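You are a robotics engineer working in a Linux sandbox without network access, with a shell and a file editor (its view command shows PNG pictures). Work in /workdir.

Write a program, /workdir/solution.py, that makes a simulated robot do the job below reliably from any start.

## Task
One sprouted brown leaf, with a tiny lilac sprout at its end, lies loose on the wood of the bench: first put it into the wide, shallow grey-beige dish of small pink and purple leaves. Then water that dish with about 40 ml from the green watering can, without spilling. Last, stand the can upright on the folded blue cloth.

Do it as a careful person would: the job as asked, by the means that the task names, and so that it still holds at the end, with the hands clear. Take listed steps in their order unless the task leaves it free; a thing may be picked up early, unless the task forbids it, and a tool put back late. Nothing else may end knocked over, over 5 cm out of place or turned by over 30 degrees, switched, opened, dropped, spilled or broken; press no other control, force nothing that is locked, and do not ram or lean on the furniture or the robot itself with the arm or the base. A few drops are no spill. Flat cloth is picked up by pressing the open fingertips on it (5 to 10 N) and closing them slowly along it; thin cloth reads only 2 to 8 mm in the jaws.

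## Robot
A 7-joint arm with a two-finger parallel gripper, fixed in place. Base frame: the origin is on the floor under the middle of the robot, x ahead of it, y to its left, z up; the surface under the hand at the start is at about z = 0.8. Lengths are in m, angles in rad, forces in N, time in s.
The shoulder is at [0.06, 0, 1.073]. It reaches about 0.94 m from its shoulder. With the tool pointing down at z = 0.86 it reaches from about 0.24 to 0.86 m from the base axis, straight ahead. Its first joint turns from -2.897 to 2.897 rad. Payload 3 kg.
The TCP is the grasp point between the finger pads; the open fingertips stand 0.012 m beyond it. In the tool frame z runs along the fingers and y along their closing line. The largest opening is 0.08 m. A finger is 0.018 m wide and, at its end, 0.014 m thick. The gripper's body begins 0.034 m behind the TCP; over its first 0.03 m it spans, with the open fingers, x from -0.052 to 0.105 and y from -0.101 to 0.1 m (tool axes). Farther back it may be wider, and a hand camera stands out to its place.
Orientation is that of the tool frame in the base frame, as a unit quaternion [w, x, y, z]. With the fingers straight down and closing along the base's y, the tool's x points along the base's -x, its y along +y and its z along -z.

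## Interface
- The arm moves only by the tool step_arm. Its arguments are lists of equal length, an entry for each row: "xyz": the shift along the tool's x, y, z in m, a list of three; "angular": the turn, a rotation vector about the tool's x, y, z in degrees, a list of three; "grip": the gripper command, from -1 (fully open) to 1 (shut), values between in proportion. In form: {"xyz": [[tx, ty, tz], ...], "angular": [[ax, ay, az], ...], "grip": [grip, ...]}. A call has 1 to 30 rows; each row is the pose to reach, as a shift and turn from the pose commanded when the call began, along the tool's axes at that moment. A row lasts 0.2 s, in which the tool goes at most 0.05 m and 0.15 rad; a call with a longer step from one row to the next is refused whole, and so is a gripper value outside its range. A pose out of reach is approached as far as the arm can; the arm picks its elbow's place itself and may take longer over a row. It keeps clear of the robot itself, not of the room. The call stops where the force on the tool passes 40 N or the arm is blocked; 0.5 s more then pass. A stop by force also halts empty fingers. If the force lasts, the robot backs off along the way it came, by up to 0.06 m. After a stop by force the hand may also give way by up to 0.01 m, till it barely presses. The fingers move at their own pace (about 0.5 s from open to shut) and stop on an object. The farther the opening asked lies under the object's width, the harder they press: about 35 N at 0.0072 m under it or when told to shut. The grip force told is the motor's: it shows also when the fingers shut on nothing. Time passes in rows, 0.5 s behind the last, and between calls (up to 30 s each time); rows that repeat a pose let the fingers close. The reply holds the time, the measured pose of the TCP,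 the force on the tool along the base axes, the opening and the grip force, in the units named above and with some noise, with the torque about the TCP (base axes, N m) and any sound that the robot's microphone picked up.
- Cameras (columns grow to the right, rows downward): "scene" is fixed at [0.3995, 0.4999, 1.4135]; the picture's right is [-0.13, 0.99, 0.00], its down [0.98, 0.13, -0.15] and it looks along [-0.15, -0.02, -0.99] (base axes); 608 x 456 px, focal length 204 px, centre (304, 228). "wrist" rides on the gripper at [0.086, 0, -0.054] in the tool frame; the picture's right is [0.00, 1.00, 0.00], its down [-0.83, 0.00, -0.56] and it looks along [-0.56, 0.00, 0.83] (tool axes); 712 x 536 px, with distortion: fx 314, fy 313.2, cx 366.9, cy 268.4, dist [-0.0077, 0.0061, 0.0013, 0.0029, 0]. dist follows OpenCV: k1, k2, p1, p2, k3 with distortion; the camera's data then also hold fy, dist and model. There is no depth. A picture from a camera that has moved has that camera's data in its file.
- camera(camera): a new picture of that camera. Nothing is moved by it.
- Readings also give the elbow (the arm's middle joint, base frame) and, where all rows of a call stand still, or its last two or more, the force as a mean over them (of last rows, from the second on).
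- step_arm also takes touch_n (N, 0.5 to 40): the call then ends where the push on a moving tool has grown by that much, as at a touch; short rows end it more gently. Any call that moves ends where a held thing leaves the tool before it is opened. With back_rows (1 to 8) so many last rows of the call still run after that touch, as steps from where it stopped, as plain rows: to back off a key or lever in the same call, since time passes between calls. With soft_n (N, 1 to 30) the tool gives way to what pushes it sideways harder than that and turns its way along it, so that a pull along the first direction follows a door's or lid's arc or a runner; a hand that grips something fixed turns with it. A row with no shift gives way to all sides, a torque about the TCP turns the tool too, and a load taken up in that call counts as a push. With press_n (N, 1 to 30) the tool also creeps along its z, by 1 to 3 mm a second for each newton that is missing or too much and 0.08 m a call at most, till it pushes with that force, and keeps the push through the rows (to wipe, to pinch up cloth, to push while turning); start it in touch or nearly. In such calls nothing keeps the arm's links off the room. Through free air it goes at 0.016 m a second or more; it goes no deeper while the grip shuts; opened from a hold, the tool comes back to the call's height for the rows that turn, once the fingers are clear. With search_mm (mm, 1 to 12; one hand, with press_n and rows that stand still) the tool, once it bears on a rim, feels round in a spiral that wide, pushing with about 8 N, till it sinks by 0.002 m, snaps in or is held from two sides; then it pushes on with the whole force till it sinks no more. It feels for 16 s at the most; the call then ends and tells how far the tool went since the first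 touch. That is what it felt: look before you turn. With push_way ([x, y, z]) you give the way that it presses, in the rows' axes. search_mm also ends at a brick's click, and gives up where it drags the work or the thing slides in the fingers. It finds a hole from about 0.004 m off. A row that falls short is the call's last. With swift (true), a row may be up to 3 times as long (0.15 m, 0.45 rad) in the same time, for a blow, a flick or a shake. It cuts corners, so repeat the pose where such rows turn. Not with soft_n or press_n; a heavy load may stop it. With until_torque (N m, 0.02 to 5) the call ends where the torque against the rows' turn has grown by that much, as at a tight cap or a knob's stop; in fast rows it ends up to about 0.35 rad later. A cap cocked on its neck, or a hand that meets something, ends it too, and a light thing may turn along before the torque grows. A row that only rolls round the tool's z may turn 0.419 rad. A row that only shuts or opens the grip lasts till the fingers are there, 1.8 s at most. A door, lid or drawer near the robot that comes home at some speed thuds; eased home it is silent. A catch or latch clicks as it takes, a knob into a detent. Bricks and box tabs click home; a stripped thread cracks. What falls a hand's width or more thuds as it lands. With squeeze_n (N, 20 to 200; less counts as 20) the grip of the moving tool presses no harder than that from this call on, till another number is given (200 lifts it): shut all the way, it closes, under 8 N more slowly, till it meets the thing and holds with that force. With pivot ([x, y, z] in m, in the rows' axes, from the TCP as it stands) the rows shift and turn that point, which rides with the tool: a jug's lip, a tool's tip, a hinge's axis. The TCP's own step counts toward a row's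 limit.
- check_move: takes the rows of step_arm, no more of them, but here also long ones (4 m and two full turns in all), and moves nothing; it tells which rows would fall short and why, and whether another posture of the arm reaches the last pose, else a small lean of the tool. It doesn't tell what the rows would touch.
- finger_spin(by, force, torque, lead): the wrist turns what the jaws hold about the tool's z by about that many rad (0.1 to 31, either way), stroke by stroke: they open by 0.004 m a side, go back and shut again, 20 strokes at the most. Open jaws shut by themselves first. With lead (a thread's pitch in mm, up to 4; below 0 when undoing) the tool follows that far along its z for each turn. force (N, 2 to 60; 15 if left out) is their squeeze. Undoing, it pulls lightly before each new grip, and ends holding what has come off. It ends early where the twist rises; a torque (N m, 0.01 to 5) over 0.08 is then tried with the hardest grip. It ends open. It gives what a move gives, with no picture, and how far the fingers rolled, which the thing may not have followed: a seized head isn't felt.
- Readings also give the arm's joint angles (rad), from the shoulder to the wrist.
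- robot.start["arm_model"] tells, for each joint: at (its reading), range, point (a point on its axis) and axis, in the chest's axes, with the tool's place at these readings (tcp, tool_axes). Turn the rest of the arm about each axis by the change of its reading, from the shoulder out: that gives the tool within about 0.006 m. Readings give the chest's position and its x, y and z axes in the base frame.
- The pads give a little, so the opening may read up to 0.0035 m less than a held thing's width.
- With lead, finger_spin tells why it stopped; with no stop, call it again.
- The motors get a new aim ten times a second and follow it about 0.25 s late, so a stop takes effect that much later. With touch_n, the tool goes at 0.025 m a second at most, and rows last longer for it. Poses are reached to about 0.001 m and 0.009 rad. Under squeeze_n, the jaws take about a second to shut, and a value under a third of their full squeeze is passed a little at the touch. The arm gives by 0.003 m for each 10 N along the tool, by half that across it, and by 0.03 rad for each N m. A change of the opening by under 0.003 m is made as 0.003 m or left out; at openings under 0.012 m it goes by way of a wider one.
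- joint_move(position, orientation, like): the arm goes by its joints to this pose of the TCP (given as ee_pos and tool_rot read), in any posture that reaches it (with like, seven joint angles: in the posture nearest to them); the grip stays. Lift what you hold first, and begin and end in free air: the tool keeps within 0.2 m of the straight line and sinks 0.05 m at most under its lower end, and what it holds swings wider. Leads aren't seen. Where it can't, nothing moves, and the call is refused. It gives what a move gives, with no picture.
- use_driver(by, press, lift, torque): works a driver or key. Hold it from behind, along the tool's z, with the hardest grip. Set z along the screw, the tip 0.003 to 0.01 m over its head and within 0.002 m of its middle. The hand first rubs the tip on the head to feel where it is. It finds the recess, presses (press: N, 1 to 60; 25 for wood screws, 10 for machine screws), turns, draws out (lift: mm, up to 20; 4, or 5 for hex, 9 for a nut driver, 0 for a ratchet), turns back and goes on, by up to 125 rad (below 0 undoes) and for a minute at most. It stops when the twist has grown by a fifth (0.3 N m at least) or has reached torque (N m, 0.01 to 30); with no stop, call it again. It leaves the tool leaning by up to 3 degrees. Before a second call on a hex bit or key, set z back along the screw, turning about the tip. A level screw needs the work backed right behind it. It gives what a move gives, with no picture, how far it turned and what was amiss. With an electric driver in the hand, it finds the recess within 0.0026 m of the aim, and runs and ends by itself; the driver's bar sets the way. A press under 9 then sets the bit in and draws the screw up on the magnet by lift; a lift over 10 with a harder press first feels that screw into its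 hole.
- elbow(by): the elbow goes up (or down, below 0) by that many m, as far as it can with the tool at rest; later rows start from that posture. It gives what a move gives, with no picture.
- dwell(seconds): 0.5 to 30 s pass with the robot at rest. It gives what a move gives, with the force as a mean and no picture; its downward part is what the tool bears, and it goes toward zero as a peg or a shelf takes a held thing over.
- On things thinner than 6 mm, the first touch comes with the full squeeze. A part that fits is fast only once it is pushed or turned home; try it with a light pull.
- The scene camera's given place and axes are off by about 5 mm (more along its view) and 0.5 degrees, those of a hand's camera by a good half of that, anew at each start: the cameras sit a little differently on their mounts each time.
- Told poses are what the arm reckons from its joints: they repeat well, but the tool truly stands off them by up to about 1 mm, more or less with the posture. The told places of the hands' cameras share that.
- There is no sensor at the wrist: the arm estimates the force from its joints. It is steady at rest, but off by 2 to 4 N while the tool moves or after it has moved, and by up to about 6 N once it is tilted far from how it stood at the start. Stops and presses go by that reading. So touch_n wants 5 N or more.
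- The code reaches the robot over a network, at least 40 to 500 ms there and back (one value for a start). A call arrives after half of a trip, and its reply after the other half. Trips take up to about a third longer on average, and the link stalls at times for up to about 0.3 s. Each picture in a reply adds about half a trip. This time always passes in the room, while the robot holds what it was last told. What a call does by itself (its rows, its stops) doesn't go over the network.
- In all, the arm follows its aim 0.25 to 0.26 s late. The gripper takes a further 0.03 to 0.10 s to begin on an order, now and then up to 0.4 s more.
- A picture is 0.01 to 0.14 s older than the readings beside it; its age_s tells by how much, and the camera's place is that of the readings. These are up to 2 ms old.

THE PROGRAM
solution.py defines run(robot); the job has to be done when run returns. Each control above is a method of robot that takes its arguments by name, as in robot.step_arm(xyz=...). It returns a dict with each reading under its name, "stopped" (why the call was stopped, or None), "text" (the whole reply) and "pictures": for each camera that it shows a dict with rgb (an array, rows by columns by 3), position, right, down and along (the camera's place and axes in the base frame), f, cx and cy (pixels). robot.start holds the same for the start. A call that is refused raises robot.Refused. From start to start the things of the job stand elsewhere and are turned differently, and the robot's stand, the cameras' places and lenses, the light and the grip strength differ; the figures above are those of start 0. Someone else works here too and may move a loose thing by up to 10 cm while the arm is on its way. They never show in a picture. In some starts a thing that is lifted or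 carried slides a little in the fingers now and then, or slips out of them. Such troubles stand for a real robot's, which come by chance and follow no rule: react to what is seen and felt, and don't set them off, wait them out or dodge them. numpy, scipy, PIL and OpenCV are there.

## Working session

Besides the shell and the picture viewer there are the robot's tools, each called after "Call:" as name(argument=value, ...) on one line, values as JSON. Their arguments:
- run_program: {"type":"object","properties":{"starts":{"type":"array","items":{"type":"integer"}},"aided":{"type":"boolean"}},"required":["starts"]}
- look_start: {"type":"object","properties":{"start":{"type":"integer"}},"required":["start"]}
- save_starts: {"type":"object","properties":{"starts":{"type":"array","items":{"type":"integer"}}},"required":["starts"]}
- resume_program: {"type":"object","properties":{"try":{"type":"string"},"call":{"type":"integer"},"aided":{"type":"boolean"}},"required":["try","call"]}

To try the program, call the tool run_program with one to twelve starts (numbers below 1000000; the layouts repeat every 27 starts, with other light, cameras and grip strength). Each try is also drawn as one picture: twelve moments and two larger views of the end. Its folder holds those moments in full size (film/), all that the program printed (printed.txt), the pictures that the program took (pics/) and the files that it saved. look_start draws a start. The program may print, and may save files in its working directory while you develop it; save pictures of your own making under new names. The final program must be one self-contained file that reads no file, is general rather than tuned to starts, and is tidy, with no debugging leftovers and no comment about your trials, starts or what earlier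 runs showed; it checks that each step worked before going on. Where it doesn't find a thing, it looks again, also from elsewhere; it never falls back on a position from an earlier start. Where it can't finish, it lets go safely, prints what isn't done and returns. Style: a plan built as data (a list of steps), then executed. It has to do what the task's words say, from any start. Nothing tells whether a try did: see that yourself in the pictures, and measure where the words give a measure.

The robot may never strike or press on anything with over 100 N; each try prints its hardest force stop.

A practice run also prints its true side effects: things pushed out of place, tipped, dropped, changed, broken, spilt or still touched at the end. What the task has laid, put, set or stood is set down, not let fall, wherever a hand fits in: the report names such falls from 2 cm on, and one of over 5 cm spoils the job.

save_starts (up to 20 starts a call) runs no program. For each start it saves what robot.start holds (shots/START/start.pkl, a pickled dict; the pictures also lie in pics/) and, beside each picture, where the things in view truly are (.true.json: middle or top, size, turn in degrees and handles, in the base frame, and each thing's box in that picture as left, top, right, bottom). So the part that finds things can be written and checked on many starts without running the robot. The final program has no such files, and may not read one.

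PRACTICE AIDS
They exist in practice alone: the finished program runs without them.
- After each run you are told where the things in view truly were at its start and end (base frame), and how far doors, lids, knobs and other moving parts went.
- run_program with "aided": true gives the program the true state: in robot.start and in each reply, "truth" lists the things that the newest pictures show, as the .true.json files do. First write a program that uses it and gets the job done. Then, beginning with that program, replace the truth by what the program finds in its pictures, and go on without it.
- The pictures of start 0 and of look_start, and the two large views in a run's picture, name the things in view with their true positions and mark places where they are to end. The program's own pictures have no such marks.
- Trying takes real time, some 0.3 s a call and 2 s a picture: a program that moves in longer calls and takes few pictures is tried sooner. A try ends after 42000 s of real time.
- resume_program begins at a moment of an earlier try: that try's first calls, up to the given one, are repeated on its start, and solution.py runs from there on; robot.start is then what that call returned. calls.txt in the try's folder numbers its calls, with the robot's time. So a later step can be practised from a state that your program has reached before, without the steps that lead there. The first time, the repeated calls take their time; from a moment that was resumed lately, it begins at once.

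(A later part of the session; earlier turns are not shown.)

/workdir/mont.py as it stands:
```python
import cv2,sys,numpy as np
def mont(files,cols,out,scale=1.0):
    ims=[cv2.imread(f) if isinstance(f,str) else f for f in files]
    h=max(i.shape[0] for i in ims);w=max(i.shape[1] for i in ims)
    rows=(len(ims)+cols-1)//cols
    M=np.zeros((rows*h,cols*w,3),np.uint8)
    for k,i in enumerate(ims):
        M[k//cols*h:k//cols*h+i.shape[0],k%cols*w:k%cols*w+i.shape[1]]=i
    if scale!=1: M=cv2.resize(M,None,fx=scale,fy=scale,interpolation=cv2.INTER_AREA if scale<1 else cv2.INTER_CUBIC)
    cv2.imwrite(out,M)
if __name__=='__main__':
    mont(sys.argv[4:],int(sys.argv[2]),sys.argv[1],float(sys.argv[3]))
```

```bash
cd /workdir && cat dev/p4.py
```

```text
# -------------------------------------------------------------- the watering can

def body_rings(profile, count):
    """Oval rings from rows of height, half length and half width."""
    return np.array([circle(1, count) * [a, b, 0] + z * UP for z, a, b in profile])


def tube_rings(spine, count):
    """Rings of a tube in the can's middle plane, from rows of x, z, half depth and half width."""
    centres = np.column_stack([spine[:, 0], 0 * spine[:, 0], spine[:, 1]])
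    across = np.cross(np.gradient(centres, axis=0), Y_AXIS)
    around = circle(1, count)
    return np.array([c + np.outer(around[:, 0] * depth, unit(n)) + np.outer(around[:, 1] * width, Y_AXIS)
                     for c, n, (depth, width) in zip(centres, across, spine[:, 2:])])


def segments(rings):
    """The convex pieces between neighbouring rings."""
    return np.concatenate([rings[:-1], rings[1:]], 1)


def resampled(rows_mm, count, smooth=True):
    rows = np.array(rows_mm, float) / 1000
    run = np.r_[0, np.cumsum(np.linalg.norm(np.diff(rows[:, :2], axis=0), axis=1))]
    return make_interp_spline(run, rows, k=3 if smooth else 1)(np.linspace(0, run[-1], count))


class Can:
    """The can's shape. Its frame lies in the middle of its foot, with x toward the spout."""

    BODY = resampled([(0, 67, 45), (4, 68, 46), (78, 66, 44.5), (90, 62, 42), (117, 43, 29), (126, 42, 28.5)],
                     22, smooth=False)
    HANDLE = resampled([(x, z, 5, 8.3) for x, z in [
        (-68, 27), (-82, 50), (-88, 75), (-88.5, 100), (-85, 125), (-77, 145), (-66, 161), (-51, 173),
        (-33, 180), (-13, 181.5), (4, 179), (17, 171), (27, 157), (33, 140), (37, 123)]], 36)
    SPOUT = resampled([(62, 32, 15, 13), (89, 50, 12, 11), (109, 65, 10, 9.5), (129, 85, 8, 8),
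                       (149, 110, 7, 7), (169, 136, 6, 6), (187, 161, 5.5, 5.5)], 22)
    STRUT = resampled([(42, 118, 4.5, 4), (139, 105, 4.5, 4)], 10, smooth=False)
    TIP = np.array([0.187, 0.0, 0.161])
    HOLD = np.array([-0.041, 0.0, 0.177])
    BALANCE = np.array([0.0, 0.0, 0.180])

    PARTS = [body_rings(BODY, 48), tube_rings(HANDLE, 16), tube_rings(SPOUT, 16), tube_rings(STRUT, 12)]
    SKIN = np.vstack([rings.reshape(-1, 3) for rings in PARTS])
    CORE = np.vstack([rings.mean(1)[::2] for rings in PARTS[1:3]] + [circle(0.035, 6, z) for z in (0.015, 0.05)])

    @classmethod
    def mask(cls, view, pose):
        return np.any([view.cover(apply(pose, segments(rings))) for rings in cls.PARTS], 0)

    @classmethod
    def outline(cls, view, pose):
        """Points of the skin that lie on the can's outline in a view."""
        depth = cv2.distanceTransform(cls.mask(view, pose).astype(np.uint8), cv2.DIST_L2, 3)
        return cls.SKIN[view.sample(depth, apply(pose, cls.SKIN)) < 1.2]

    @classmethod
    def fit(cls, views, pose):
        """Pose of a standing can near this one, with its outline on the green's edges; None if none fits."""
        freedom = np.array([0.02, 0.02, 0.0002, 0.0003, 0.0003, 0.3])
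        fields = []
        for view in views:
            green = cv2.medianBlur(view.green.astype(np.uint8), 3)
            inside, outside = (cv2.distanceTransform(m, cv2.DIST_L2, 5) for m in (green, 1 - green))
            fields.append(cv2.GaussianBlur(np.where(green, 0.5 - inside, outside - 0.5), (0, 0), 0.8))

        def misses(scaled, outlines):
            placed = pose @ nudge(scaled * freedom)
            return np.concatenate([np.nan_to_num(pick(field, view.project(apply(placed, points))), nan=0.0)
                                   for view, field, points in zip(views, fields, outlines)])

        scaled = np.zeros(6)
        for slack in np.geomspace(5, 1, 5):
            outlines = [cls.outline(view, pose @ nudge(scaled * freedom)) for view in views]
            if sum(map(len, outlines)) < 60:
                return None
            scaled = least_squares(lambda s: np.r_[misses(s, outlines), s], scaled, loss="cauchy",
                                   f_scale=slack, max_nfev=12).x
        cls.share = np.mean(abs(misses(scaled, outlines)) < 1.5)
        if cls.share < 0.4:
            return None
        return upright(pose @ nudge(scaled * freedom), pose[2, 3])


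def find_can(views, middle, reach):
    """Pose of the can, standing within reach of a place; None if it isn't seen."""
    def greenness(points):
        return mean_seen(np.stack([view.sample(view.green, points) for view in views]), 0, unseen=0.3).mean(-1)

    places = grid(middle, reach, 0.015).reshape(-1, 1, 3)
    places = places[np.argsort(-greenness(places + Can.CORE[-12:]))[:150]]
    turns = [turn(UP, a) for a in np.arange(0, 360, 8) * DEG]
    scores = np.array([greenness(places + apply(t, Can.CORE)) for t in turns])
    k, n = np.unravel_index(scores.argmax(), scores.shape)
    return Can.fit(views, shift(places[n, 0]) @ turns[k]) if scores[k, n] > 0.5 else None


# ------------------------------------------------------- the dish, cloth and leaf

DISH_RADIUS = 0.13
DISH_RIM = BENCH + 0.039
DISH_LEAVES = BENCH + 0.028
DISH_SOIL = BENCH + 0.02
CLOTH_TOP = BENCH + 0.02


def find_dish(views, middle, reach):
    """Middle of the disc of dark soil with purple leaves, at the bench's level; None if it isn't seen."""
    def shares(masks, points):
        return mean_seen(np.stack([v.sample(m, points) for v, m in zip(views, masks)]), 0).mean(-1)

    soil = [cv2.blur((v.lighter < -0.75).astype(np.float32), (5, 5)) for v in views]
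    purple = [cv2.blur(v.lilac.astype(np.float32), (5, 5)) for v in views]
    disc = np.vstack([circle(r, n, DISH_SOIL) for r, n in ((0.02, 5), (0.045, 11), (0.07, 17), (0.095, 23))])
    edge, wall = circle(0.100, 40, DISH_SOIL), circle(0.114, 40, DISH_SOIL + 0.005)
    rim = circle(DISH_RADIUS - 0.005, 40, DISH_RIM)

    places = grid([middle[0], middle[1], 0], reach, 0.02).reshape(-1, 1, 3)
    scores = np.minimum(shares(soil, places + disc), 0.4) * np.minimum(shares(purple, places + disc), 0.2)
    scores *= 1 - np.minimum(2 * shares(soil, places + rim), 0.8)
    places = grid(places[scores.argmax(), 0], 0.04, 0.003).reshape(-1, 1, 3)
    steps = shares(soil, places + edge) - shares(soil, places + wall) - shares(soil, places + rim)
    best = places[steps.argmax()]
    in_view = np.isfinite([v.sample(v.lighter, best + rim) for v in views]).any(0).mean()
    find_dish.last = np.array([in_view, steps.max(), shares(soil, best + disc), shares(purple, best + disc)])
    if in_view < 0.6 or steps.max() < 0.33 or shares(soil, best + disc) < 0.15 or shares(purple, best + disc) < 0.04:
        return None
    return shift(best[0] + BENCH * UP)


def blobs(mask):
    count, labels = cv2.connectedComponents(mask.astype(np.uint8))
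    for label in range(1, count):
        yield np.argwhere(labels == label)[:, ::-1]


def find_cloth(views, middle, reach):
    """Middle of the blue cloth's top, from a view that shows it whole; None if there is none."""
    for view in reversed(views):
        open_view = cv2.erode(view.clear.astype(np.uint8), np.ones((5, 5)), borderValue=0)
        blue = cv2.morphologyEx(view.blue.astype(np.uint8), cv2.MORPH_OPEN, np.ones((5, 5))) > 0
        for pixels in blobs(grown(blue, 20)):
            pixels = pixels[blue[pixels[:, 1], pixels[:, 0]]]
            if len(pixels) > 800 and open_view[pixels[:, 1], pixels[:, 0]].all():
                top = view.at_height(pixels, CLOTH_TOP - 0.005)[:, :2]
                centre, sides, _ = cv2.minAreaRect(top.astype(np.float32))
                if 0.12 < min(sides) and max(sides) < 0.24 and math.dist(centre, middle[:2]) < reach:
                    return shift([*centre, CLOTH_TOP])
    return None


def find_leaf(views, middle, reach, dish):
    """Pose of the leaf outside the dish: the middle of its blade, with x pointing away from its sprout."""
    blade = grid([0.025, 0, 0.004], 0.012, 0.002).reshape(-1, 3)
    blade = blade[np.linalg.norm(blade - blade.mean(0), axis=1) < 0.0121]
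    angles = np.arange(0, 360, 4) * DEG
    blades = np.array([apply(turn(UP, a), blade) for a in angles])
    best, best_score = None, 0.025
    for view in views:
        pink = np.clip(cv2.GaussianBlur(view.bluer - view.greener, (0, 0), 1.0), -0.1, 0.2)
        wood = view.wood
        in_dish = view.cover([apply(dish, circle(DISH_RADIUS + 0.005, z=DISH_RIM - BENCH))])
        for pixels in blobs(view.lilac & view.clear & ~in_dish):
            sprout = view.at_height(pixels.mean(0), BENCH + 0.006)[0]
            distance = math.dist(sprout, view.pose[:3, 3])
            size = math.sqrt(len(pixels)) * distance / view.focal[0]
            if not (0.006 < size < 0.022 and distance < 0.8 and math.dist(sprout[:2], middle[:2]) < reach):
                continue
            alone = mean_seen(view.sample(view.bluer > 0.2, sprout + circle(0.018, 48))) < 0.04
            if not alone or mean_seen(view.sample(wood, sprout + circle(0.055, 32))) < 0.5:
                continue
            tint = mean_seen(view.sample(pink, sprout + blades), 1)
            if tint.max() - np.median(tint) > best_score:
                best_score = tint.max() - np.median(tint)
                weights = np.maximum(tint - tint.max() + best_score / 2, 0)
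                way = bearing([weights @ np.cos(angles), weights @ np.sin(angles)])
                best = upright(shift(sprout + 0.026 * heading(way)) @ turn(UP, way), BENCH)
    return best


def changed(before, after, middle):
    """Share of a leaf-sized disc that looks different in two views, at its highest near a point."""
    patch = grid(middle, 0.06, 0.002)
    old, new = (np.stack([view.sample(cv2.GaussianBlur(image, (0, 0), 1.5), patch)
                          for image in (view.lighter, 2 * view.greener, 2 * view.bluer)]) for view in (before, after))
    differs = (np.linalg.norm(np.nan_to_num(new - old), axis=0) > 0.25).astype(np.float32)
    return cv2.blur(differs, (13, 13)).max()
```

```bash
cd /workdir && cat dev/p5.py dev/p6.py
```

```text
# ------------------------------------------------------------ the can in the hand

class Water:
    """The water in the can."""

    WALL = np.array([0.0644, 0.0439])
    FLOOR = 0.0024
    LIP = np.array([0.187, 0.0, 0.167])

    @classmethod
    def volume(cls, pose, level):
        """Millilitres in a can in this pose, filled to this height in the room."""
        z = np.linspace(cls.FLOOR, 0.11, 110)
        a, b = (np.interp(z, Can.BODY[:, 0], half - half[2]) + wall for half, wall in zip(Can.BODY.T[1:], cls.WALL))
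        slope = np.maximum(np.hypot(a * pose[2, 0], b * pose[2, 1]), 1e-3)
        cut = np.clip((level - pose[2, 3] - z * pose[2, 2]) / slope, -1, 1)
        return 1e6 * np.trapezoid(a * b * (math.pi / 2 + np.arcsin(cut) + cut * np.sqrt(1 - cut * cut)), z)

    @classmethod
    def level(cls, pose, volume):
        return brentq(lambda level: cls.volume(pose, level) - volume, pose[2, 3] - 0.1, pose[2, 3] + 0.2)

    @classmethod
    def onset(cls, volume):
        """The tilt at which this much water reaches the spout's lip."""
        def excess(tilt):
            pose = turn(Y_AXIS, tilt)
            return volume - cls.volume(pose, apply(pose, cls.LIP)[2])
        return brentq(excess, 0, 80 * DEG)

    @classmethod
    def edge(cls, pose, level, ring):
        """Points of the water's edge on the wall and floor, and the way out of the water at each."""
        points = ring * [*cls.WALL, 0]
        points[:, 2] = (level - apply(pose, points)[:, 2]) / pose[2, 2]
        dry = np.maximum(cls.FLOOR - points[:, 2:], 0)
        uphill = pose[2, :3] * [1, 1, 0]
        points += dry * (UP - uphill * pose[2, 2] / (uphill @ uphill + 1e-9))
        outward = np.where(dry > 0, uphill, ring / [*cls.WALL, 1])
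        return points, outward / np.linalg.norm(outward, axis=1, keepdims=True)


class Gauge:
    """Reads how the can hangs and how full it is, from the edges of its neck, its shoulder and the water."""

    RING = circle(1, 120)
    NECK = RING * [0.0386, 0.02745, 0] + [0.00045, 0, 0.1172]
    SHOULDER = body_rings(resampled(1000 * Can.BODY[11:18] + [0, -0.5, 1.07], 24, smooth=False), 120)
    CHANNELS = [[1, -2, 1], [-0.7, 1.4, -0.7], [1, -1.3, 1]]
    PLAY = np.array([0.003, 0.003, 0.003, 0.05, 0.1, 0.03])

    def __init__(self, view, pose, volume):
        self.view = view
        self.first = pose, Water.level(pose, volume) - pose[2, 3]
        change = np.zeros(7)
        for reach in (12, 6, 3, 3):
            self.trace(change, reach)
            change = least_squares(lambda c: np.r_[self.misses(c)[self.found], c], change,
                                   loss="cauchy", f_scale=max(reach / 4, 0.75), max_nfev=10).x
        self.pose, level = self.state(change)
        _, shoulder, water = np.split(self.found & (abs(self.misses(change)) < 1), 3)
        self.fits = shoulder.sum() > 0.85 * max(np.split(self.shown, 3)[1].sum(), 20)
        self.volume = Water.volume(self.pose, level) if water.sum() >= 12 else None

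    def state(self, change):
        """The can's pose, turned about its handle, and the water's level."""
        pose, depth = self.first
        pose = pose @ about(Can.HOLD, nudge(change[:6] * self.PLAY))
        return pose, pose[2, 3] + depth + 0.02 * change[6]

    def edges(self, change):
        """Points of the three edges in the room, and points just outside them."""
        pose, level = self.state(change)
        water, outward = Water.edge(pose, level, self.RING)
        points = np.vstack([self.NECK, self.shoulder, water])
        return apply(pose, points), apply(pose, points + 0.001 * np.vstack([self.RING, self.RING, outward]))

    def trace(self, change, reach):
        """Seeks each edge within reach pixels across its expected line."""
        view, pose = self.view, self.state(change)[0]
        spread = view.project(apply(pose, self.SHOULDER)) - view.project(apply(pose, 0.085 * UP))
        self.shoulder = self.SHOULDER[np.linalg.norm(spread, axis=2).argmax(0), np.arange(len(self.RING))]
        points, outside = self.edges(change)
        pixels = view.project(points)
        self.normals = view.project(outside) - pixels
        self.normals /= np.linalg.norm(self.normals, axis=1, keepdims=True)

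        (neck, _, water), (neck_pixels, _, water_pixels) = np.split(points, 3), np.split(pixels, 3)
        handle = grown(view.cover(apply(pose, segments(Can.PARTS[1][8:]))), 4)
        self.shown = (pick(handle, pixels) < 0.5) & np.r_[
            pick(grown(~view.cover([water]), 3), neck_pixels) < 0.5,
            (self.RING[:, 0] > -0.2) & (abs(self.shoulder[:, 1]) > 0.02),
            pick(grown(~view.cover([neck]), 4), water_pixels) < 0.5]

        steps = np.arange(-reach - 1.5, reach + 1.51, 0.25)
        lines = np.split(pixels[:, None] + steps[:, None] * self.normals[:, None], 3)
        profiles = np.vstack([pick(view.rgb @ mix, part) for mix, part in zip(self.CHANNELS, lines)])
        falls = np.nan_to_num(profiles[:, :-12] - profiles[:, 12:])
        near_peak = abs(np.arange(falls.shape[1]) - falls.argmax(1)[:, None]) < 12
        weights = np.maximum(falls - falls.max(1, keepdims=True) / 2, 0) * near_peak + 1e-9
        self.seen = pixels + (weights @ steps[6:-6] / weights.sum(1))[:, None] * self.normals
        self.found = self.shown & (falls.max(1) > 5)

    def misses(self, change):
        return ((self.view.project(self.edges(change)[0]) - self.seen) * self.normals).sum(1)

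    @classmethod
    def read(cls, view, pose, volume):
        """A settled reading of a can that may have swung in the jaws; None if its edges aren't found."""
        for swing in (0, 6, -6, 12, -12, 18):
            reading = cls(view, pose @ about(Can.HOLD, turn(Y_AXIS, swing * DEG)), volume)
            if reading.fits:
                for _ in range(2):
                    reading = cls(view, reading.pose, reading.volume or volume)
                return reading
        return None


# -------------------------------------------------------------- room and routes

class Room:
    """What stands where, and which ways are open to the hand."""

    REACH, CELL = 1.2, 0.01
    TALL = BENCH + 0.2    # taken as the height of everything that isn't seen to be bare wood
    POLE = np.array([-0.13, 0.16])
    HAND = np.array([[[-0.010, 0.040, -0.034], [0.010, 0.060, 0.012]],
                     [[-0.010, -0.060, -0.034], [0.010, -0.040, 0.012]],
                     [[-0.052, -0.101, -0.064], [0.105, 0.101, -0.034]],
                     [[-0.060, -0.105, -0.140], [0.125, 0.105, -0.064]],
                     [[-0.070, -0.070, -0.300], [0.070, 0.070, -0.140]]])
    HAND_POINTS = HAND[:, :1] + np.diff(HAND, axis=1) * list(product((0, 0.5, 1), (0, 0.5, 1), (0, 1)))
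    CAN_POINTS = Can.SKIN[np.linspace(0, len(Can.SKIN) - 1, 12 * 18).astype(int)].reshape(12, 18, 3)
    FOOTPRINTS = {"dish": DISH_RADIUS + 0.02, "cloth": 0.13, "can": 0.09, "leaf": 0.04}

    def __init__(self, arm):
        self.arm = arm
        self.foot = np.array([*arm.model.shoulder[:2], BENCH])
        self.cells = grid(self.foot, self.REACH, self.CELL)
        self.bare = np.zeros(self.cells.shape[:2], bool)
        self.places = {}
        self.on_bench = []

    def add(self, view):
        near = np.linalg.norm(self.cells - view.pose[:3, 3], axis=2) < 1.1
        self.bare |= near & (view.sample(view.wood, self.cells) > 0.9)

    def note(self, name, place):
        self.places[name] = place
        self.on_bench.extend(apply(place, circle(0.02, 4))[:, :2])
        self.bare |= np.linalg.norm((self.cells - place[:3, 3])[..., :2], axis=2) < self.FOOTPRINTS[name]

    def bare_around(self, points):
        """Level distance from the points to the nearest unknown thing; below 0 over it."""
        bare = cv2.medianBlur(self.bare.astype(np.uint8), 5) > 0
        field = self.CELL * (distance_transform_edt(bare) - distance_transform_edt(~bare))
        return np.nan_to_num(pick(field, ((points - self.cells[0, 0]) / self.CELL)[..., 1::-1]))

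    def crowding(self, tools, grip):
        """By how much the hand, and a can held in this grip, come too near to things at these poses."""
        parts = self.HAND_POINTS if grip is None else np.vstack([self.HAND_POINTS,
                                                                 apply(inverse(grip), self.CAN_POINTS)])
        points = np.einsum("nij,pkj->npki", tools[:, :3, :3], parts) + tools[:, None, None, :3, 3]
        posts = [(self.foot[:2], 0.12, 2.0), (self.POLE, 0.04, 2.0)]
        posts += [(self.places[name][:2, 3], radius, top) for name, radius, top in
                  (("dish", DISH_RADIUS, DISH_RIM), ("cloth", 0.11, CLOTH_TOP)) if name in self.places]
        things = [(np.linalg.norm(points[..., :2] - middle, axis=-1) - radius, top) for middle, radius, top in posts]
        total = 0
        for side, top in things + [(self.bare_around(points), self.TALL)]:
            gaps = outside(np.stack([side, points[..., 2] - top], -1)).min(2)
            total += np.maximum(0.035 - gaps, 0).sum(1)
        if grip is None and "can" in self.places:
            skin = apply(self.places["can"], self.CAN_POINTS.reshape(-1, 3))
            skin = np.einsum("nji,nkj->nki", tools[:, :3, :3], skin - tools[:, None, :3, 3])[:, :, None]
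            gaps = outside(np.maximum(self.HAND[:, 0] - skin, skin - self.HAND[:, 1])).min(1)
            total += 10 * np.maximum(0.02 - gaps, 0).sum(1)
        return total

    def rate(self, paths, grip, q=None):
        """Costs of tool paths (n x k poses), by crowding and by the joints' room; over 100 out of reach."""
        paths = np.asarray(paths)
        q = self.arm.model.postures(paths[:, 0]) if q is None else q
        margins = self.arm.model.margins(paths, q)
        crowding = self.crowding(paths.reshape(-1, 4, 4), grip).reshape(paths.shape[:2])
        return (20 * (crowding.max(1) + crowding.mean(1)) + 0.1 * np.linalg.norm(q - self.arm.joints, axis=-1)
                + 4 * np.maximum(0.3 - margins, 0) + 100 * (margins < 0.1) + 100 * (margins < 0))

    def ranked(self, paths, costs, grip):
        """Indices of the paths that are in reach, the best first."""
        rates = self.rate(paths, grip) + costs
        self.last = np.sort(rates)[:3]
        return [k for k in np.argsort(rates) if rates[k] < 100]

    def best(self, paths, costs, grip):
        for k in self.ranked(paths, costs, grip):
            return k
        raise Trouble("the place is out of reach")

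    def polar(self, pose):
        """Bearing, distance and height of a tool pose about the robot, then its yaw and its lean."""
        out = pose[:3, 3] - self.foot
        *_, z, w = Rotation.from_matrix((pose @ inverse(DOWN))[:3, :3]).as_quat()
        yaw = 2 * math.atan2(z, w)
        lean = rotvec(turn(UP, -yaw) @ pose @ inverse(DOWN))
        return np.array([bearing(out), math.hypot(*out[:2]), out[2], yaw, *lean[:2]])

    def from_polar(self, way, distance, height, yaw, *lean):
        place = self.foot + distance * heading(way) + height * UP
        return shift(place) @ turn(UP, yaw) @ nudge([0, 0, 0, *lean, 0]) @ DOWN

    def route(self, goal, grip):
        """Tool poses on the best way round the robot to a goal. A held can stays upright on it."""
        a, b = self.polar(self.arm.pose), self.polar(goal)
        roll = self.arm.model.postures(goal[None])[0, 6] - self.arm.joints[6]
        yaw = a[3] + b[0] - a[0] - roll
        b[3] = yaw + wrap(b[3] - yaw)
        ways = [[a, b]]
        for rise, distance in product((0, 0.06, 0.13), (1.0, 0.65, 0.5)):
            over = [np.r_[p[:2], max(a[2], b[2]) + rise, p[3:]] for p in (a, b)]
            near = [np.r_[p[0], min(p[1], distance), p[2:]] for p in over]
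            ways += [[a, *near, b], [a, over[0], *near, over[1], b]]
        paths, lengths = [], []
        for corners in map(np.array, ways):
            legs = np.linalg.norm(np.diff(corners, axis=0) * [0.6, 1, 1, 0.2, 0.2, 0.2], axis=1) + 1e-6
            along = make_interp_spline(np.r_[0, np.cumsum(legs)], corners, k=1)
            paths.append([self.from_polar(*p) for p in along(np.linspace(0, legs.sum(), 31)[1:])])
            lengths.append(legs.sum())
        rates = self.rate(paths, grip, self.arm.joints) + np.array(lengths)
        self.last = rates.argmin(), rates.min(), lengths[rates.argmin()]
        return paths[rates.argmin()]

    def free_spots(self):
        """Places on the bare wood between the things that were found on the bench."""
        known = np.array(self.on_bench)
        middle = (known.min(0) + known.max(0)) / 2
        spots = grid([*middle, BENCH], 0.4, 0.05).reshape(-1, 3)
        return spots[(Delaunay(known).find_simplex(spots[:, :2]) >= 0) & (self.bare_around(spots) > 0.07)]


def outside(excess):
    """Distance to a box, from how far a point stands out of it along each axis; below 0 within."""
    return np.linalg.norm(np.maximum(excess, 0), axis=-1) + np.minimum(excess.max(-1), 0)
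```

```bash
cd /workdir && cat dev/p7.py
```

```text
# ---------------------------------------------------------------------- the job

DOSE = 40.0
HOVER = shift([0, 0, -0.075])
SIGHT_LINE = shift([0.086, 0, -0.054]) @ axes([-0.44, 0, 0.9], -X_AXIS)    # from the camera, clear of the fingers
SURVEY = [(0.386, 0.416, (80, 45, 10, -25, -60)), (0.55, 0.35, (97, 62, 27, -8, -43, -78))]
WIDTHS = {"leaf": (0.012, 0.052), "can": (0.010, 0.024)}


def raised(pose, height):
    return shift(height * UP) @ pose


def tips_at(height, pitch):
    """Pose of a tool that points down, pitched about its closing line, with its tips at a height."""
    below = 0.012 * math.cos(pitch) + 0.009 * abs(math.sin(pitch))
    return shift((height + below) * UP) @ turn(Y_AXIS, -pitch) @ DOWN


def handle_grip(point, pitch, lean=0.0, yaw=math.pi):
    """The tool's pose in the can's frame. With this yaw the camera looks into the can from the spout's side."""
    return shift(point) @ turn(Y_AXIS, -pitch) @ turn(X_AXIS, lean) @ turn(UP, yaw) @ DOWN @ shift(0.002 * UP)


def options(make, cost, *values):
    """What `make` gives for each mix of the values, and the cost of each."""
    mixes = list(product(*values))
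    return np.array([make(*mix) for mix in mixes]), np.array([cost(*mix) for mix in mixes], float)


LEAF_GRIPS = options(lambda yaw, pitch: turn(UP, yaw * DEG) @ tips_at(0.003, pitch * DEG),
                     lambda yaw, pitch: abs((yaw + 90) % 180 - 90) / 30 + abs(pitch) / 20,
                     range(0, 360, 15), (0, -15, 15, -30, 30))
POURING_GRIPS = options(lambda pitch: handle_grip(Can.HOLD, pitch * DEG),
                        lambda pitch: abs(pitch - 15) / 10, (15, 20, 25))
CARRYING_GRIPS = options(lambda pitch, lean, yaw: handle_grip(Can.BALANCE, pitch * DEG, lean * DEG, yaw),
                         lambda pitch, lean, yaw: abs(pitch) / 50 + abs(lean) / 6,
                         range(-50, 51, 10), range(-30, 31, 5), (0, math.pi))


class Job:
    def __init__(self, robot):
        self.arm = Arm(robot)
        self.room = Room(self.arm)
        self.places = self.room.places
        self.held = None
        self.grip = None      # the tool's pose in the frame of the held can
        self.hang = None      # the can's pose in the tool's frame, where the gauge can see it
        self.volume = 400.0
        self.full = None

    # Moving and looking

    def travel(self, goal):
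        pace = dict(speed=0.15, spin=0.5) if self.held == "can" else {}
        self.arm.move(self.room.route(goal, self.grip), **pace)
        self.check_hold()

    def view(self):
        """A picture of the bench, with what the hand holds left out."""
        view = self.arm.view()
        if self.held == "can":
            view.clear &= ~grown(Can.mask(view, self.arm.pose @ inverse(self.grip)), 8)
        elif self.held == "leaf":
            view.clear &= ~view.cover([apply(self.arm.pose, list(product((-0.03, 0.03), (-0.02, 0.02), (-0.008, 0.008))))])
        self.room.add(view)
        return view

    def find(self, name, views, middle, reach):
        """Tells whether the thing is seen within reach of a point, and notes its place."""
        if name == "leaf":
            place = find_leaf(views, middle, reach, self.places["dish"]) if "dish" in self.places else None
        else:
            place = {"dish": find_dish, "can": find_can, "cloth": find_cloth}[name](views, middle, reach)
        if place is not None:
            self.room.note(name, place)
        return place is not None

    def survey(self, *names):
        """Looks over the bench till the places of these things are known."""
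        def missing():
            return [name for name in names if name not in self.places]

        def promise(way):
            known = [self.arm.pose, *self.places.values()]
            return sum(abs(way * DEG - bearing(pose[:3, 3] - self.room.foot)) for pose in known)

        if not missing():
            return
        if self.held == "can":
            self.park_can()
        for distance, height, ways in SURVEY:
            views, ways = [], list(ways)
            while ways:
                way = min(ways, key=promise)
                ways.remove(way)
                self.travel(self.room.from_polar(way * DEG, distance, height, way * DEG, 0, 0))
                views.append(self.view())
                for name in missing():
                    self.find(name, views, self.room.foot, 1.05)
                if not missing():
                    return
        raise Trouble(f"no {' and no '.join(missing())} is to be seen")

    def vantages(self, name):
        """Tool poses that give a good view of a thing, and the cost of each."""
        place = self.places[name]
        if self.held == "can":
            spot = shift([*place[:2, 3], BENCH + 0.13])
            return options(lambda way, side: spot @ turn(UP, way * DEG) @ shift([0.04, side, 0]) @ self.grip,
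                           lambda way, side: 0, range(0, 360, 15), (-0.23, 0.23))
        target = apply(place, [0.04, 0, 0.1] if name == "can" else [0, 0, 0])
        out = bearing(target - self.room.foot)

        def look(side, dip):
            way = heading(out + side * DEG)
            along = way * math.cos(dip * DEG) - UP * math.sin(dip * DEG)
            return shift(target - 0.36 * along) @ axes(along, UP) @ inverse(SIGHT_LINE)

        return options(look, lambda side, dip: abs(side) / 100 + abs(dip - 62) / 30, (0, -35, 35), (45, 58, 70))

    def look_at(self, name):
        """Finds a thing anew from nearby, as it may have been moved; from other sides too if need be."""
        poses, costs = self.vantages(name)
        tried = []
        for pose in poses[self.room.ranked(poses[:, None], costs, self.grip)]:
            if len(tried) < 3 and all(gap(pose, other)[0] > 0.1 for other in tried):
                tried.append(pose)
                self.travel(pose)
                if self.hang is not None:
                    self.gauge()
                if self.find(name, [self.view()], self.places[name][:3, 3], 0.16):
                    return
        del self.places[name]
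        raise Trouble(f"the {name} isn't where it was")

    # Taking and letting go

    def grips_in_reach(self, name, grips, costs):
        poses = self.places[name] @ grips
        paths = np.stack([poses @ HOVER, poses, raised(poses, 0.04)], 1)
        return grips[self.room.ranked(paths, costs, None)]

    def sight(self, name):
        """Tells whether the thing under the hand still lies as it was noted, and notes how it lies."""
        place, views = self.places[name], [self.view()]
        if name == "leaf":
            seen = find_leaf(views, place[:3, 3], 0.16, self.places["dish"])
        else:
            seen = Can.fit(views, place)
        if seen is None:
            self.look_at(name)
            return False
        self.room.note(name, seen)
        distance, angle = gap(place, seen)
        return distance < 0.012 and angle < (0.35 if name == "leaf" else 0.07)

    def take(self, name, choices, shut):
        """Grips a thing in the best of the grips that are in reach, and lifts it."""
        for _ in range(5):
            grips = self.grips_in_reach(name, *choices)
            if not len(grips):
                raise Trouble(f"the {name} is out of reach")
            self.travel(self.places[name] @ grips[0] @ HOVER)
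            if self.sight(name):
                break
        else:
            raise Trouble(f"the {name} isn't seen clearly")
        goal = self.places[name] @ grips[0]
        self.arm.move([goal @ shift([0, 0, -0.04]), goal], speed=0.05, touch_n=12)
        shut()
        self.held, self.grip = name, grips[0] if name == "can" else None
        self.check_hold()
        self.arm.move([raised(self.arm.pose, 0.04)], speed=0.05)
        self.check_hold()

    def holding(self):
        narrowest, widest = WIDTHS.get(self.held, (0, 0))
        return narrowest < self.arm.width < widest and self.arm.squeeze > 0.5

    def check_hold(self):
        if self.held and not self.holding():
            raise Trouble(f"the {self.held} isn't in the fingers")

    def let_go(self, opening=Arm.OPENING):
        """Opens the fingers and draws them clear."""
        self.arm.jaws(opening, rows=4)
        self.held = self.grip = self.hang = None
        self.arm.follow([self.arm.pose @ HOVER], speed=0.08)
        if opening < Arm.OPENING:
            self.arm.jaws(Arm.OPENING)

    def recover(self):
        """After a trouble: keeps what is still held, with the can upright, or else frees the hand."""
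        if self.holding():
            if self.held == "can":
                self.tip(-tilt_of(self.arm.pose @ inverse(self.grip)))
            return
        if self.held in self.places:
            under = self.arm.pose if self.grip is None else self.arm.pose @ inverse(self.grip)
            self.places[self.held] = upright(under, self.places[self.held][2, 3])
        self.let_go()

    def put_away(self):
        """Sets down whatever is still held."""
        if self.held == "can":
            self.park_can()
        elif self.held == "leaf":
            home = self.places["leaf"] @ self.grips_in_reach("leaf", *LEAF_GRIPS)[0]
            self.travel(home @ HOVER)
            self.arm.follow([raised(home, 0.003)], speed=0.03, touch_n=6)
            self.let_go()

    # The leaf

    def pick_leaf(self):
        if self.held != "leaf":
            self.take("leaf", LEAF_GRIPS, lambda: self.arm.pinch(0.05, 0.012, force=1.4))

    def lay_leaf(self):
        self.look_at("dish")
        dish = self.places["dish"]
        out = upright(dish, 0) @ turn(UP, bearing(dish[:3, 3] - self.room.foot))
        goals, costs = options(
            lambda short, pitch, yaw: (out @ shift([-short, 0, 0]) @ tips_at(DISH_LEAVES + 0.003, pitch * DEG)
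                                       @ turn(UP, yaw)),
            lambda short, pitch, yaw: 20 * short + pitch / 30,
            (0, 0.02, 0.04, 0.06), (0, 7, 14, 21, 28), (0, math.pi))
        goal = goals[self.room.best(np.stack([goals @ HOVER, goals], 1), costs, None)]
        self.travel(goal @ HOVER)
        before = self.view()
        if self.find("dish", [before], dish[:3, 3], 0.16) and apart(dish, self.places["dish"]) > 0.03:
            raise Trouble("the dish has been moved")
        self.arm.follow([goal], speed=0.03, touch_n=8)
        if gap(self.arm.pose, goal)[0] > 0.015 and self.holding():
            raise Trouble("the leaf didn't get down into the dish")
        self.let_go(self.arm.width + 0.018)
        share = changed(before, self.view(), goal[:3, 3] - 0.008 * UP)
        log('changed', share)

    # The can

    def take_can(self):
        """Takes the can so that the gauge sees into it; stands it nearer first if that grip is out of reach."""
        if self.hang is not None:
            return
        if self.held == "can":
            self.park_can()
        self.look_at("can")
        if not len(self.grips_in_reach("can", *POURING_GRIPS)):
            self.take("can", CARRYING_GRIPS, lambda: self.arm.jaws(0, rows=6, squeeze_n=20))
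            self.park_can()
        self.take("can", POURING_GRIPS, lambda: self.arm.jaws(0, rows=6, squeeze_n=200))
        self.hang = inverse(self.grip)
        self.gauge()

    def gauge(self):
        """Notes how the can hangs and how full it is. Gives its tilt, and whether the water was seen."""
        for _ in range(3):
            reading = Gauge.read(self.arm.view(), self.arm.pose @ self.hang, self.volume)
            if reading is not None:
                break
            self.arm.rest(1.0)
        else:
            self.hang = None
            raise Trouble("the can doesn't hang as it should")
        self.hang = inverse(self.arm.pose) @ reading.pose
        self.grip = handle_grip(Can.HOLD, math.atan2(self.hang[2, 0], -self.hang[2, 2]))
        self.volume = reading.volume or self.volume
        return tilt_of(reading.pose), reading.volume is not None

    def tip(self, angle, point=Can.HOLD):
        """Tips the can's spout down by an angle, about a point of the can."""
        can = self.arm.pose @ inverse(self.grip)
        self.arm.move([can @ about(point, turn(Y_AXIS, angle)) @ self.grip], spin=0.2)

    def water_left(self):
        """Millilitres in the can at rest, as a mean of several readings."""
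        volumes = []
        for _ in range(4):
            self.arm.rest(0.8)
            if self.gauge()[1]:
                volumes.append(self.volume)
        if len(volumes) < 3:
            self.hang = None
            raise Trouble("the water in the can isn't seen")
        return np.median(volumes)

    def bring_can_to_dish(self):
        self.look_at("dish")
        dish = self.places["dish"]
        out = upright(dish, BENCH + 0.25) @ turn(UP, bearing(dish[:3, 3] - self.room.foot))
        handles, costs = options(lambda way, short: out @ turn(UP, way * DEG) @ shift([-0.172 - short, 0, 0]),
                                 lambda way, short: abs(way) / 60 + 15 * short,
                                 range(-50, 31, 10), (0.01, 0.025, 0.04, 0.055))
        paths = np.stack([handles @ turn(Y_AXIS, tilt * DEG) @ shift(-Can.HOLD) @ self.grip
                          for tilt in (0, 20, 42)], 1)
        self.travel(paths[self.room.best(paths, costs, self.grip), 0])

    def tip_to_brink(self):
        """Tips the can till the water stands just under the spout's lip, and measures it there."""
        for _ in range(12):
            self.arm.rest(1.0)
            short = -self.gauge()[0] + Water.onset(self.volume) - 2.5 * DEG
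            if short < 0.7 * DEG:
                self.volume = self.water_left()
                self.full = self.full or self.volume
                return
            self.tip(min(short, 10 * DEG))
        self.hang = None
        raise Trouble("the can doesn't tip with the hand")

    def pour(self):
        """Tips on in small steps, each time till the flow ends, and back once the dose is out."""
        goal, volumes = self.full - DOSE, [self.volume] * 3
        for _ in range(120):
            tilt, seen = self.gauge()
            volumes.append(self.volume)
            if self.volume < goal + 2.5 or not seen or tilt > Water.onset(max(goal, 5)) + 3 * DEG:
                break
            if len(volumes) >= 3 and volumes[-3] - volumes[-1] < 1.2:
                step = np.clip((self.volume - goal) / 45, 0.15, 0.7) * DEG
                self.tip(max(step, Water.onset(self.volume) - 2 * DEG - tilt))
                volumes = []
            self.arm.rest(0.7)
        self.tip(-4 * DEG)
        poured = self.full - self.water_left()
        self.tip(-self.gauge()[0])
        if poured < 0.85 * DOSE:
            raise Trouble(f"only {poured:.0f} ml are poured")
        print(f"Poured {poured:.0f} ml.")

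    def set_down(self, goals, costs):
        """Stands the can at the best of these poses, by touch, and lets go."""
        tools = goals @ self.grip
        goal = goals[self.room.best(np.stack([raised(tools, 0.05), tools, tools @ HOVER], 1), costs, self.grip)]
        self.travel(raised(goal, 0.05) @ self.grip)
        if self.hang is not None:
            self.gauge()
        self.arm.move([raised(goal, 0.028) @ self.grip], speed=0.05, spin=0.2)
        for _ in range(4):
            height = (self.arm.pose @ inverse(self.grip))[2, 3] - goal[2, 3]
            self.arm.follow([raised(self.arm.pose, -height - 0.008)], speed=0.012, touch_n=7)
            self.check_hold()
            tilt = 0 if self.hang is None else self.gauge()[0]
            if abs(tilt) > 2.5 * DEG:
                self.tip(-tilt, point=np.sign(tilt) * Can.BODY[0, 1] * X_AXIS)
            elif (self.arm.pose @ inverse(self.grip))[2, 3] < goal[2, 3] + 0.012:
                self.room.note("can", upright(self.arm.pose @ inverse(self.grip), goal[2, 3]))
                self.let_go()
                return
        raise Trouble("the can doesn't get down onto its place")

    def park_can(self):
        """Stands the can on bare wood, where it can be taken for pouring."""
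        spots, here = self.room.free_spots(), self.arm.pose @ inverse(self.grip)
        if not len(spots):
            spots = self.places["can"][None, :3, 3]
        goals, costs = options(lambda spot, way: shift(spot) @ turn(UP, way * DEG),
                               lambda spot, way: (3 * math.dist(spot, spots.mean(0))
                                                  + 0.1 * abs(wrap(way * DEG - bearing(here[:3, 0])))),
                               spots, range(0, 360, 30))
        tools = goals @ POURING_GRIPS[0][0]
        self.set_down(goals, costs + self.room.rate(np.stack([tools, tools @ HOVER], 1), POURING_GRIPS[0][0]))

    def stand_can(self):
        self.look_at("cloth")
        self.set_down(*options(lambda way: self.places["cloth"] @ turn(UP, way * DEG) @ shift([-0.008, 0, 0]),
                               lambda way: 0, range(0, 360, 10)))

    def check_can(self):
        self.look_at("can")
        self.look_at("cloth")
        if apart(self.places["can"], self.places["cloth"]) > 0.035:
            raise Trouble("the can doesn't stand in the middle of the cloth")


# --------------------------------------------------------------------- the plan

@dataclass(frozen=True)
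class Step:
    aim: str
    things: tuple
    actions: tuple
    tries: int = 5


PLAN = [
    Step("put the leaf into the dish", ("dish", "leaf", "can", "cloth"),
         (Job.pick_leaf, Job.lay_leaf)),
    Step("water the dish", ("dish", "can"),
         (Job.take_can, Job.bring_can_to_dish, Job.tip_to_brink, Job.pour)),
    Step("stand the can on the cloth", ("can", "cloth"),
         (Job.take_can, Job.stand_can, Job.check_can)),
]


def attempt(robot, *actions):
    """Runs the actions in turn. Tells whether all of them worked."""
    try:
        for action in actions:
            action()
    except (Trouble, robot.Refused) as trouble:
        print(f"Trouble: {trouble}.")
        return False
    return True


def carry_out(robot, job, step):
    for _ in range(step.tries):
        if attempt(robot, partial(job.survey, *step.things), *(partial(action, job) for action in step.actions)):
            return True
        attempt(robot, job.recover)
    return False


def run(robot):
    job = Job(robot)
    for number, step in enumerate(PLAN):
        if not carry_out(robot, job, step):
            attempt(robot, job.put_away)
            print("Not done: " + "; ".join(left.aim for left in PLAN[number:]) + ".")
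            return
    print("Done.")
```

```bash
cd /workdir && cat dev/trace.py dev/dbg.py dev/show.py dev/load.py; ls runs | tail -30
```

```text
LOG=open('log.txt','w'); STACK=[]; JOB=[]
np.set_printoptions(precision=3,suppress=True,linewidth=200)
def log(*a): print('%6.1f'%JOB[0].arm.reading['clock'],' '*len(STACK),*a,file=LOG,flush=True)
def ps(P): return 'None' if P is None else '(%.3f %.3f %.3f h%.0f)'%(*P[:3,3],bearing(P[:3,0])/DEG)
def wrapm(cls,name,after=None,enter=False):
    f=getattr(cls,name)
    def g(self,*a,**k):
        if enter: name=='survey' and all(x in self.places for x in a) or log('>',name,*[x for x in a if isinstance(x,str)])
        STACK.append(name)
        try: r=f(self,*a,**k)
        except Trouble as e:
            if not hasattr(e,'told'): e.told=1; log('!!',name,e)
            raise
        finally: STACK.pop()
        if after: after(self,r,*a,**k)
        return r
    setattr(cls,name,g)
def err(name,P):
    t=thing(REC['pics'][-1].get('truth'),NAMES[name])
    if not t or P is None: return ''
    T=can_pose(t) if name=='can' else shift(t['centre'])@turn(UP,t['yaw']*DEG)
    return 'err %s %.0f'%(np.round(apply(inverse(T),P[:3,3])[:2]*1000),wrap(bearing(P[:3,0])-bearing(T[:3,0]))/DEG)
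for n in 'survey look_at take let_go recover put_away pick_leaf lay_leaf take_can bring_can_to_dish tip_to_brink pour set_down park_can stand_can check_can check_leaf'.split():
    if hasattr(Job,n): wrapm(Job,n,enter=True)
wrapm(Job,'find',lambda s,r,name,*a: log('find',name,r and ps(s.places[name]),r and err(name,s.places[name]),'share %.2f'%Can.share if name=='can' and r else find_dish.last if name=='dish' else ''))
wrapm(Job,'sight',lambda s,r,name: log('sight',name,r,ps(s.places[name]),err(name,s.places[name]),'share %.2f'%Can.share if name=='can' else ''))
wrapm(Job,'gauge',lambda s,r: log('gauge tilt %.1f V %.1f %s pitch %.1f off %s Fz %s'%(r[0]/DEG,s.volume,'' if r[1] else 'UNSEEN',math.atan2(s.hang[2,0],-s.hang[2,2])/DEG,np.round((inverse(s.hang)[:3,3]-s.grip[:3,3])*1000),s.arm.reading.get('mean force',[0,0,None])[2])))
wrapm(Job,'tip',lambda s,r,a,**k: log('tip %.2f'%(a/DEG),k or ''))
wrapm(Job,'travel',lambda s,r,g: log('travel',np.round(s.room.polar(g)/[DEG,.01,.01,DEG,DEG,DEG]),'route %d cost %.2f len %.2f'%s.room.last,'q',np.round(s.arm.joints,2)))
wrapm(Room,'ranked',lambda s,r,p,*a: log('ranked',len(r),'of',len(p),r[:1] and int(r[0]),np.round(s.last,2)))
wrapm(Arm,'send',lambda s,r,p,**k: (not r or k) and log('send',r,k,'z %.4f aim %.4f'%(s.pose[2,3],p[-1][2,3]),'w',s.width,s.reading['gripper_force'],'F',s.reading['ft_force'],s.reading['stopped'] or '',[x for x in s.reading if 'reach' in x or 'sound' in x or 'hear' in x] or ''))
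_run=run; _init=Job.__init__
def init(self,robot):
    _init(self,robot); JOB.append(self); cam=robot.camera
    def camera(**k):
        res=cam(**k); p=dict(res['pictures'][k['camera']]); A=self.arm
        p.update(truth=res.get('truth'),tag='/'.join(STACK),pose=A.pose,reading={k:v for k,v in A.reading.items() if k not in('pictures','truth')},grip=self.grip,hang=self.hang,volume=self.volume,places=dict(self.places))
        p['n']=len(REC['pics']); p['rgb']=cv2.imencode('.png',np.asarray(p['rgb']))[1] if 'pour' not in STACK else None
        REC['pics'].append(p); return res
    robot.camera=camera
Job.__init__=init
def run(robot):
    try: _run(robot)
    finally:
        REC['bare']=JOB[0].room.bare; pickle.dump(REC,open('rec.pkl','wb'))

import pickle,time
REC={'pics':[],'log':[]}
def thing(tr,name):
    for t in tr or []:
        if t['name']==name: return t
def can_pose(t,z=0.8):
    return shift([t['centre'][0],t['centre'][1],z])@turn(UP,math.radians(t['yaw'])+math.pi)@shift([-0.049,0,0])
NAMES={'can':'watering can','leaf':'sprouted brown leaf','dish':'leaf dish','cloth':'folded cleaning cloth'}
exec(open('dev/load.py').read())
d=pickle.load(open(f'runs/{sys.argv[1]}/rec.pkl','rb'))
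if len(sys.argv)==2: print([(p['n'],p['reading']['clock'],p['tag']) for p in d['pics'] if p['rgb'] is not None]); sys.exit()
ims=[]
for t in sys.argv[4:]:
    t,_,k=t.partition('+'); n=min(d['pics'],key=lambda p:abs(p['reading']['clock']-float(t)))['n']+int(k or 0); p=d['pics'][n]
    im=RGB(p)[...,::-1].copy(); cv2.putText(im,'%d %.1f %s'%(n,p['reading']['clock'],p['tag']),(5,20),0,0.6,(0,255,255),2); ims.append(im)
mont(ims,int(sys.argv[2]),'v/a.png',float(sys.argv[3]))
import glob,sys,time
for f in sorted(glob.glob('dev/p[0-9].py')): exec(compile(open(f).read(),f,'exec'))
exec(open('dev/dbg.py').read())
sys.path.insert(0,'.')
from mont import mont
def RGB(p): return p['rgb'] if p['rgb'].ndim==3 else cv2.imdecode(p['rgb'],1)
def V(p):
    p=dict(p,rgb=RGB(p)); v=View(p,p['pose'],p['reading']['gripper_width']); v.tag=p['tag']; v.truth=p['truth']; v.raw=p['rgb']; v.tool=p['pose']
    if p.get('grip') is not None: v.clear&=~grown(Can.mask(v,p['pose']@inverse(p['grip'])),8)
    return v
DS=[0,1,2,3,4,5,6,7,8,9,11,12]
def ds(s,run='007'): return pickle.load(open(f'runs/{run}_start{s}/rec.pkl','rb'))
def u8(x,lo,hi): return cv2.cvtColor(np.clip((np.nan_to_num(x)-lo)/(hi-lo)*255,0,255).astype('u1'),cv2.COLOR_GRAY2BGR)
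007_start11
007_start12
007_start2
007_start3
007_start4
007_start5
007_start6
007_start7
007_start8
007_start9
008_start10
008_start23
008_start3
009_start11
009_start13
009_start16
009_start17
009_start18
009_start19
009_start25
009_start26
009_start5
009_start6
010_start3
011_start3
012_start3
013_start0
013_start11
013_start26
013_start9
```

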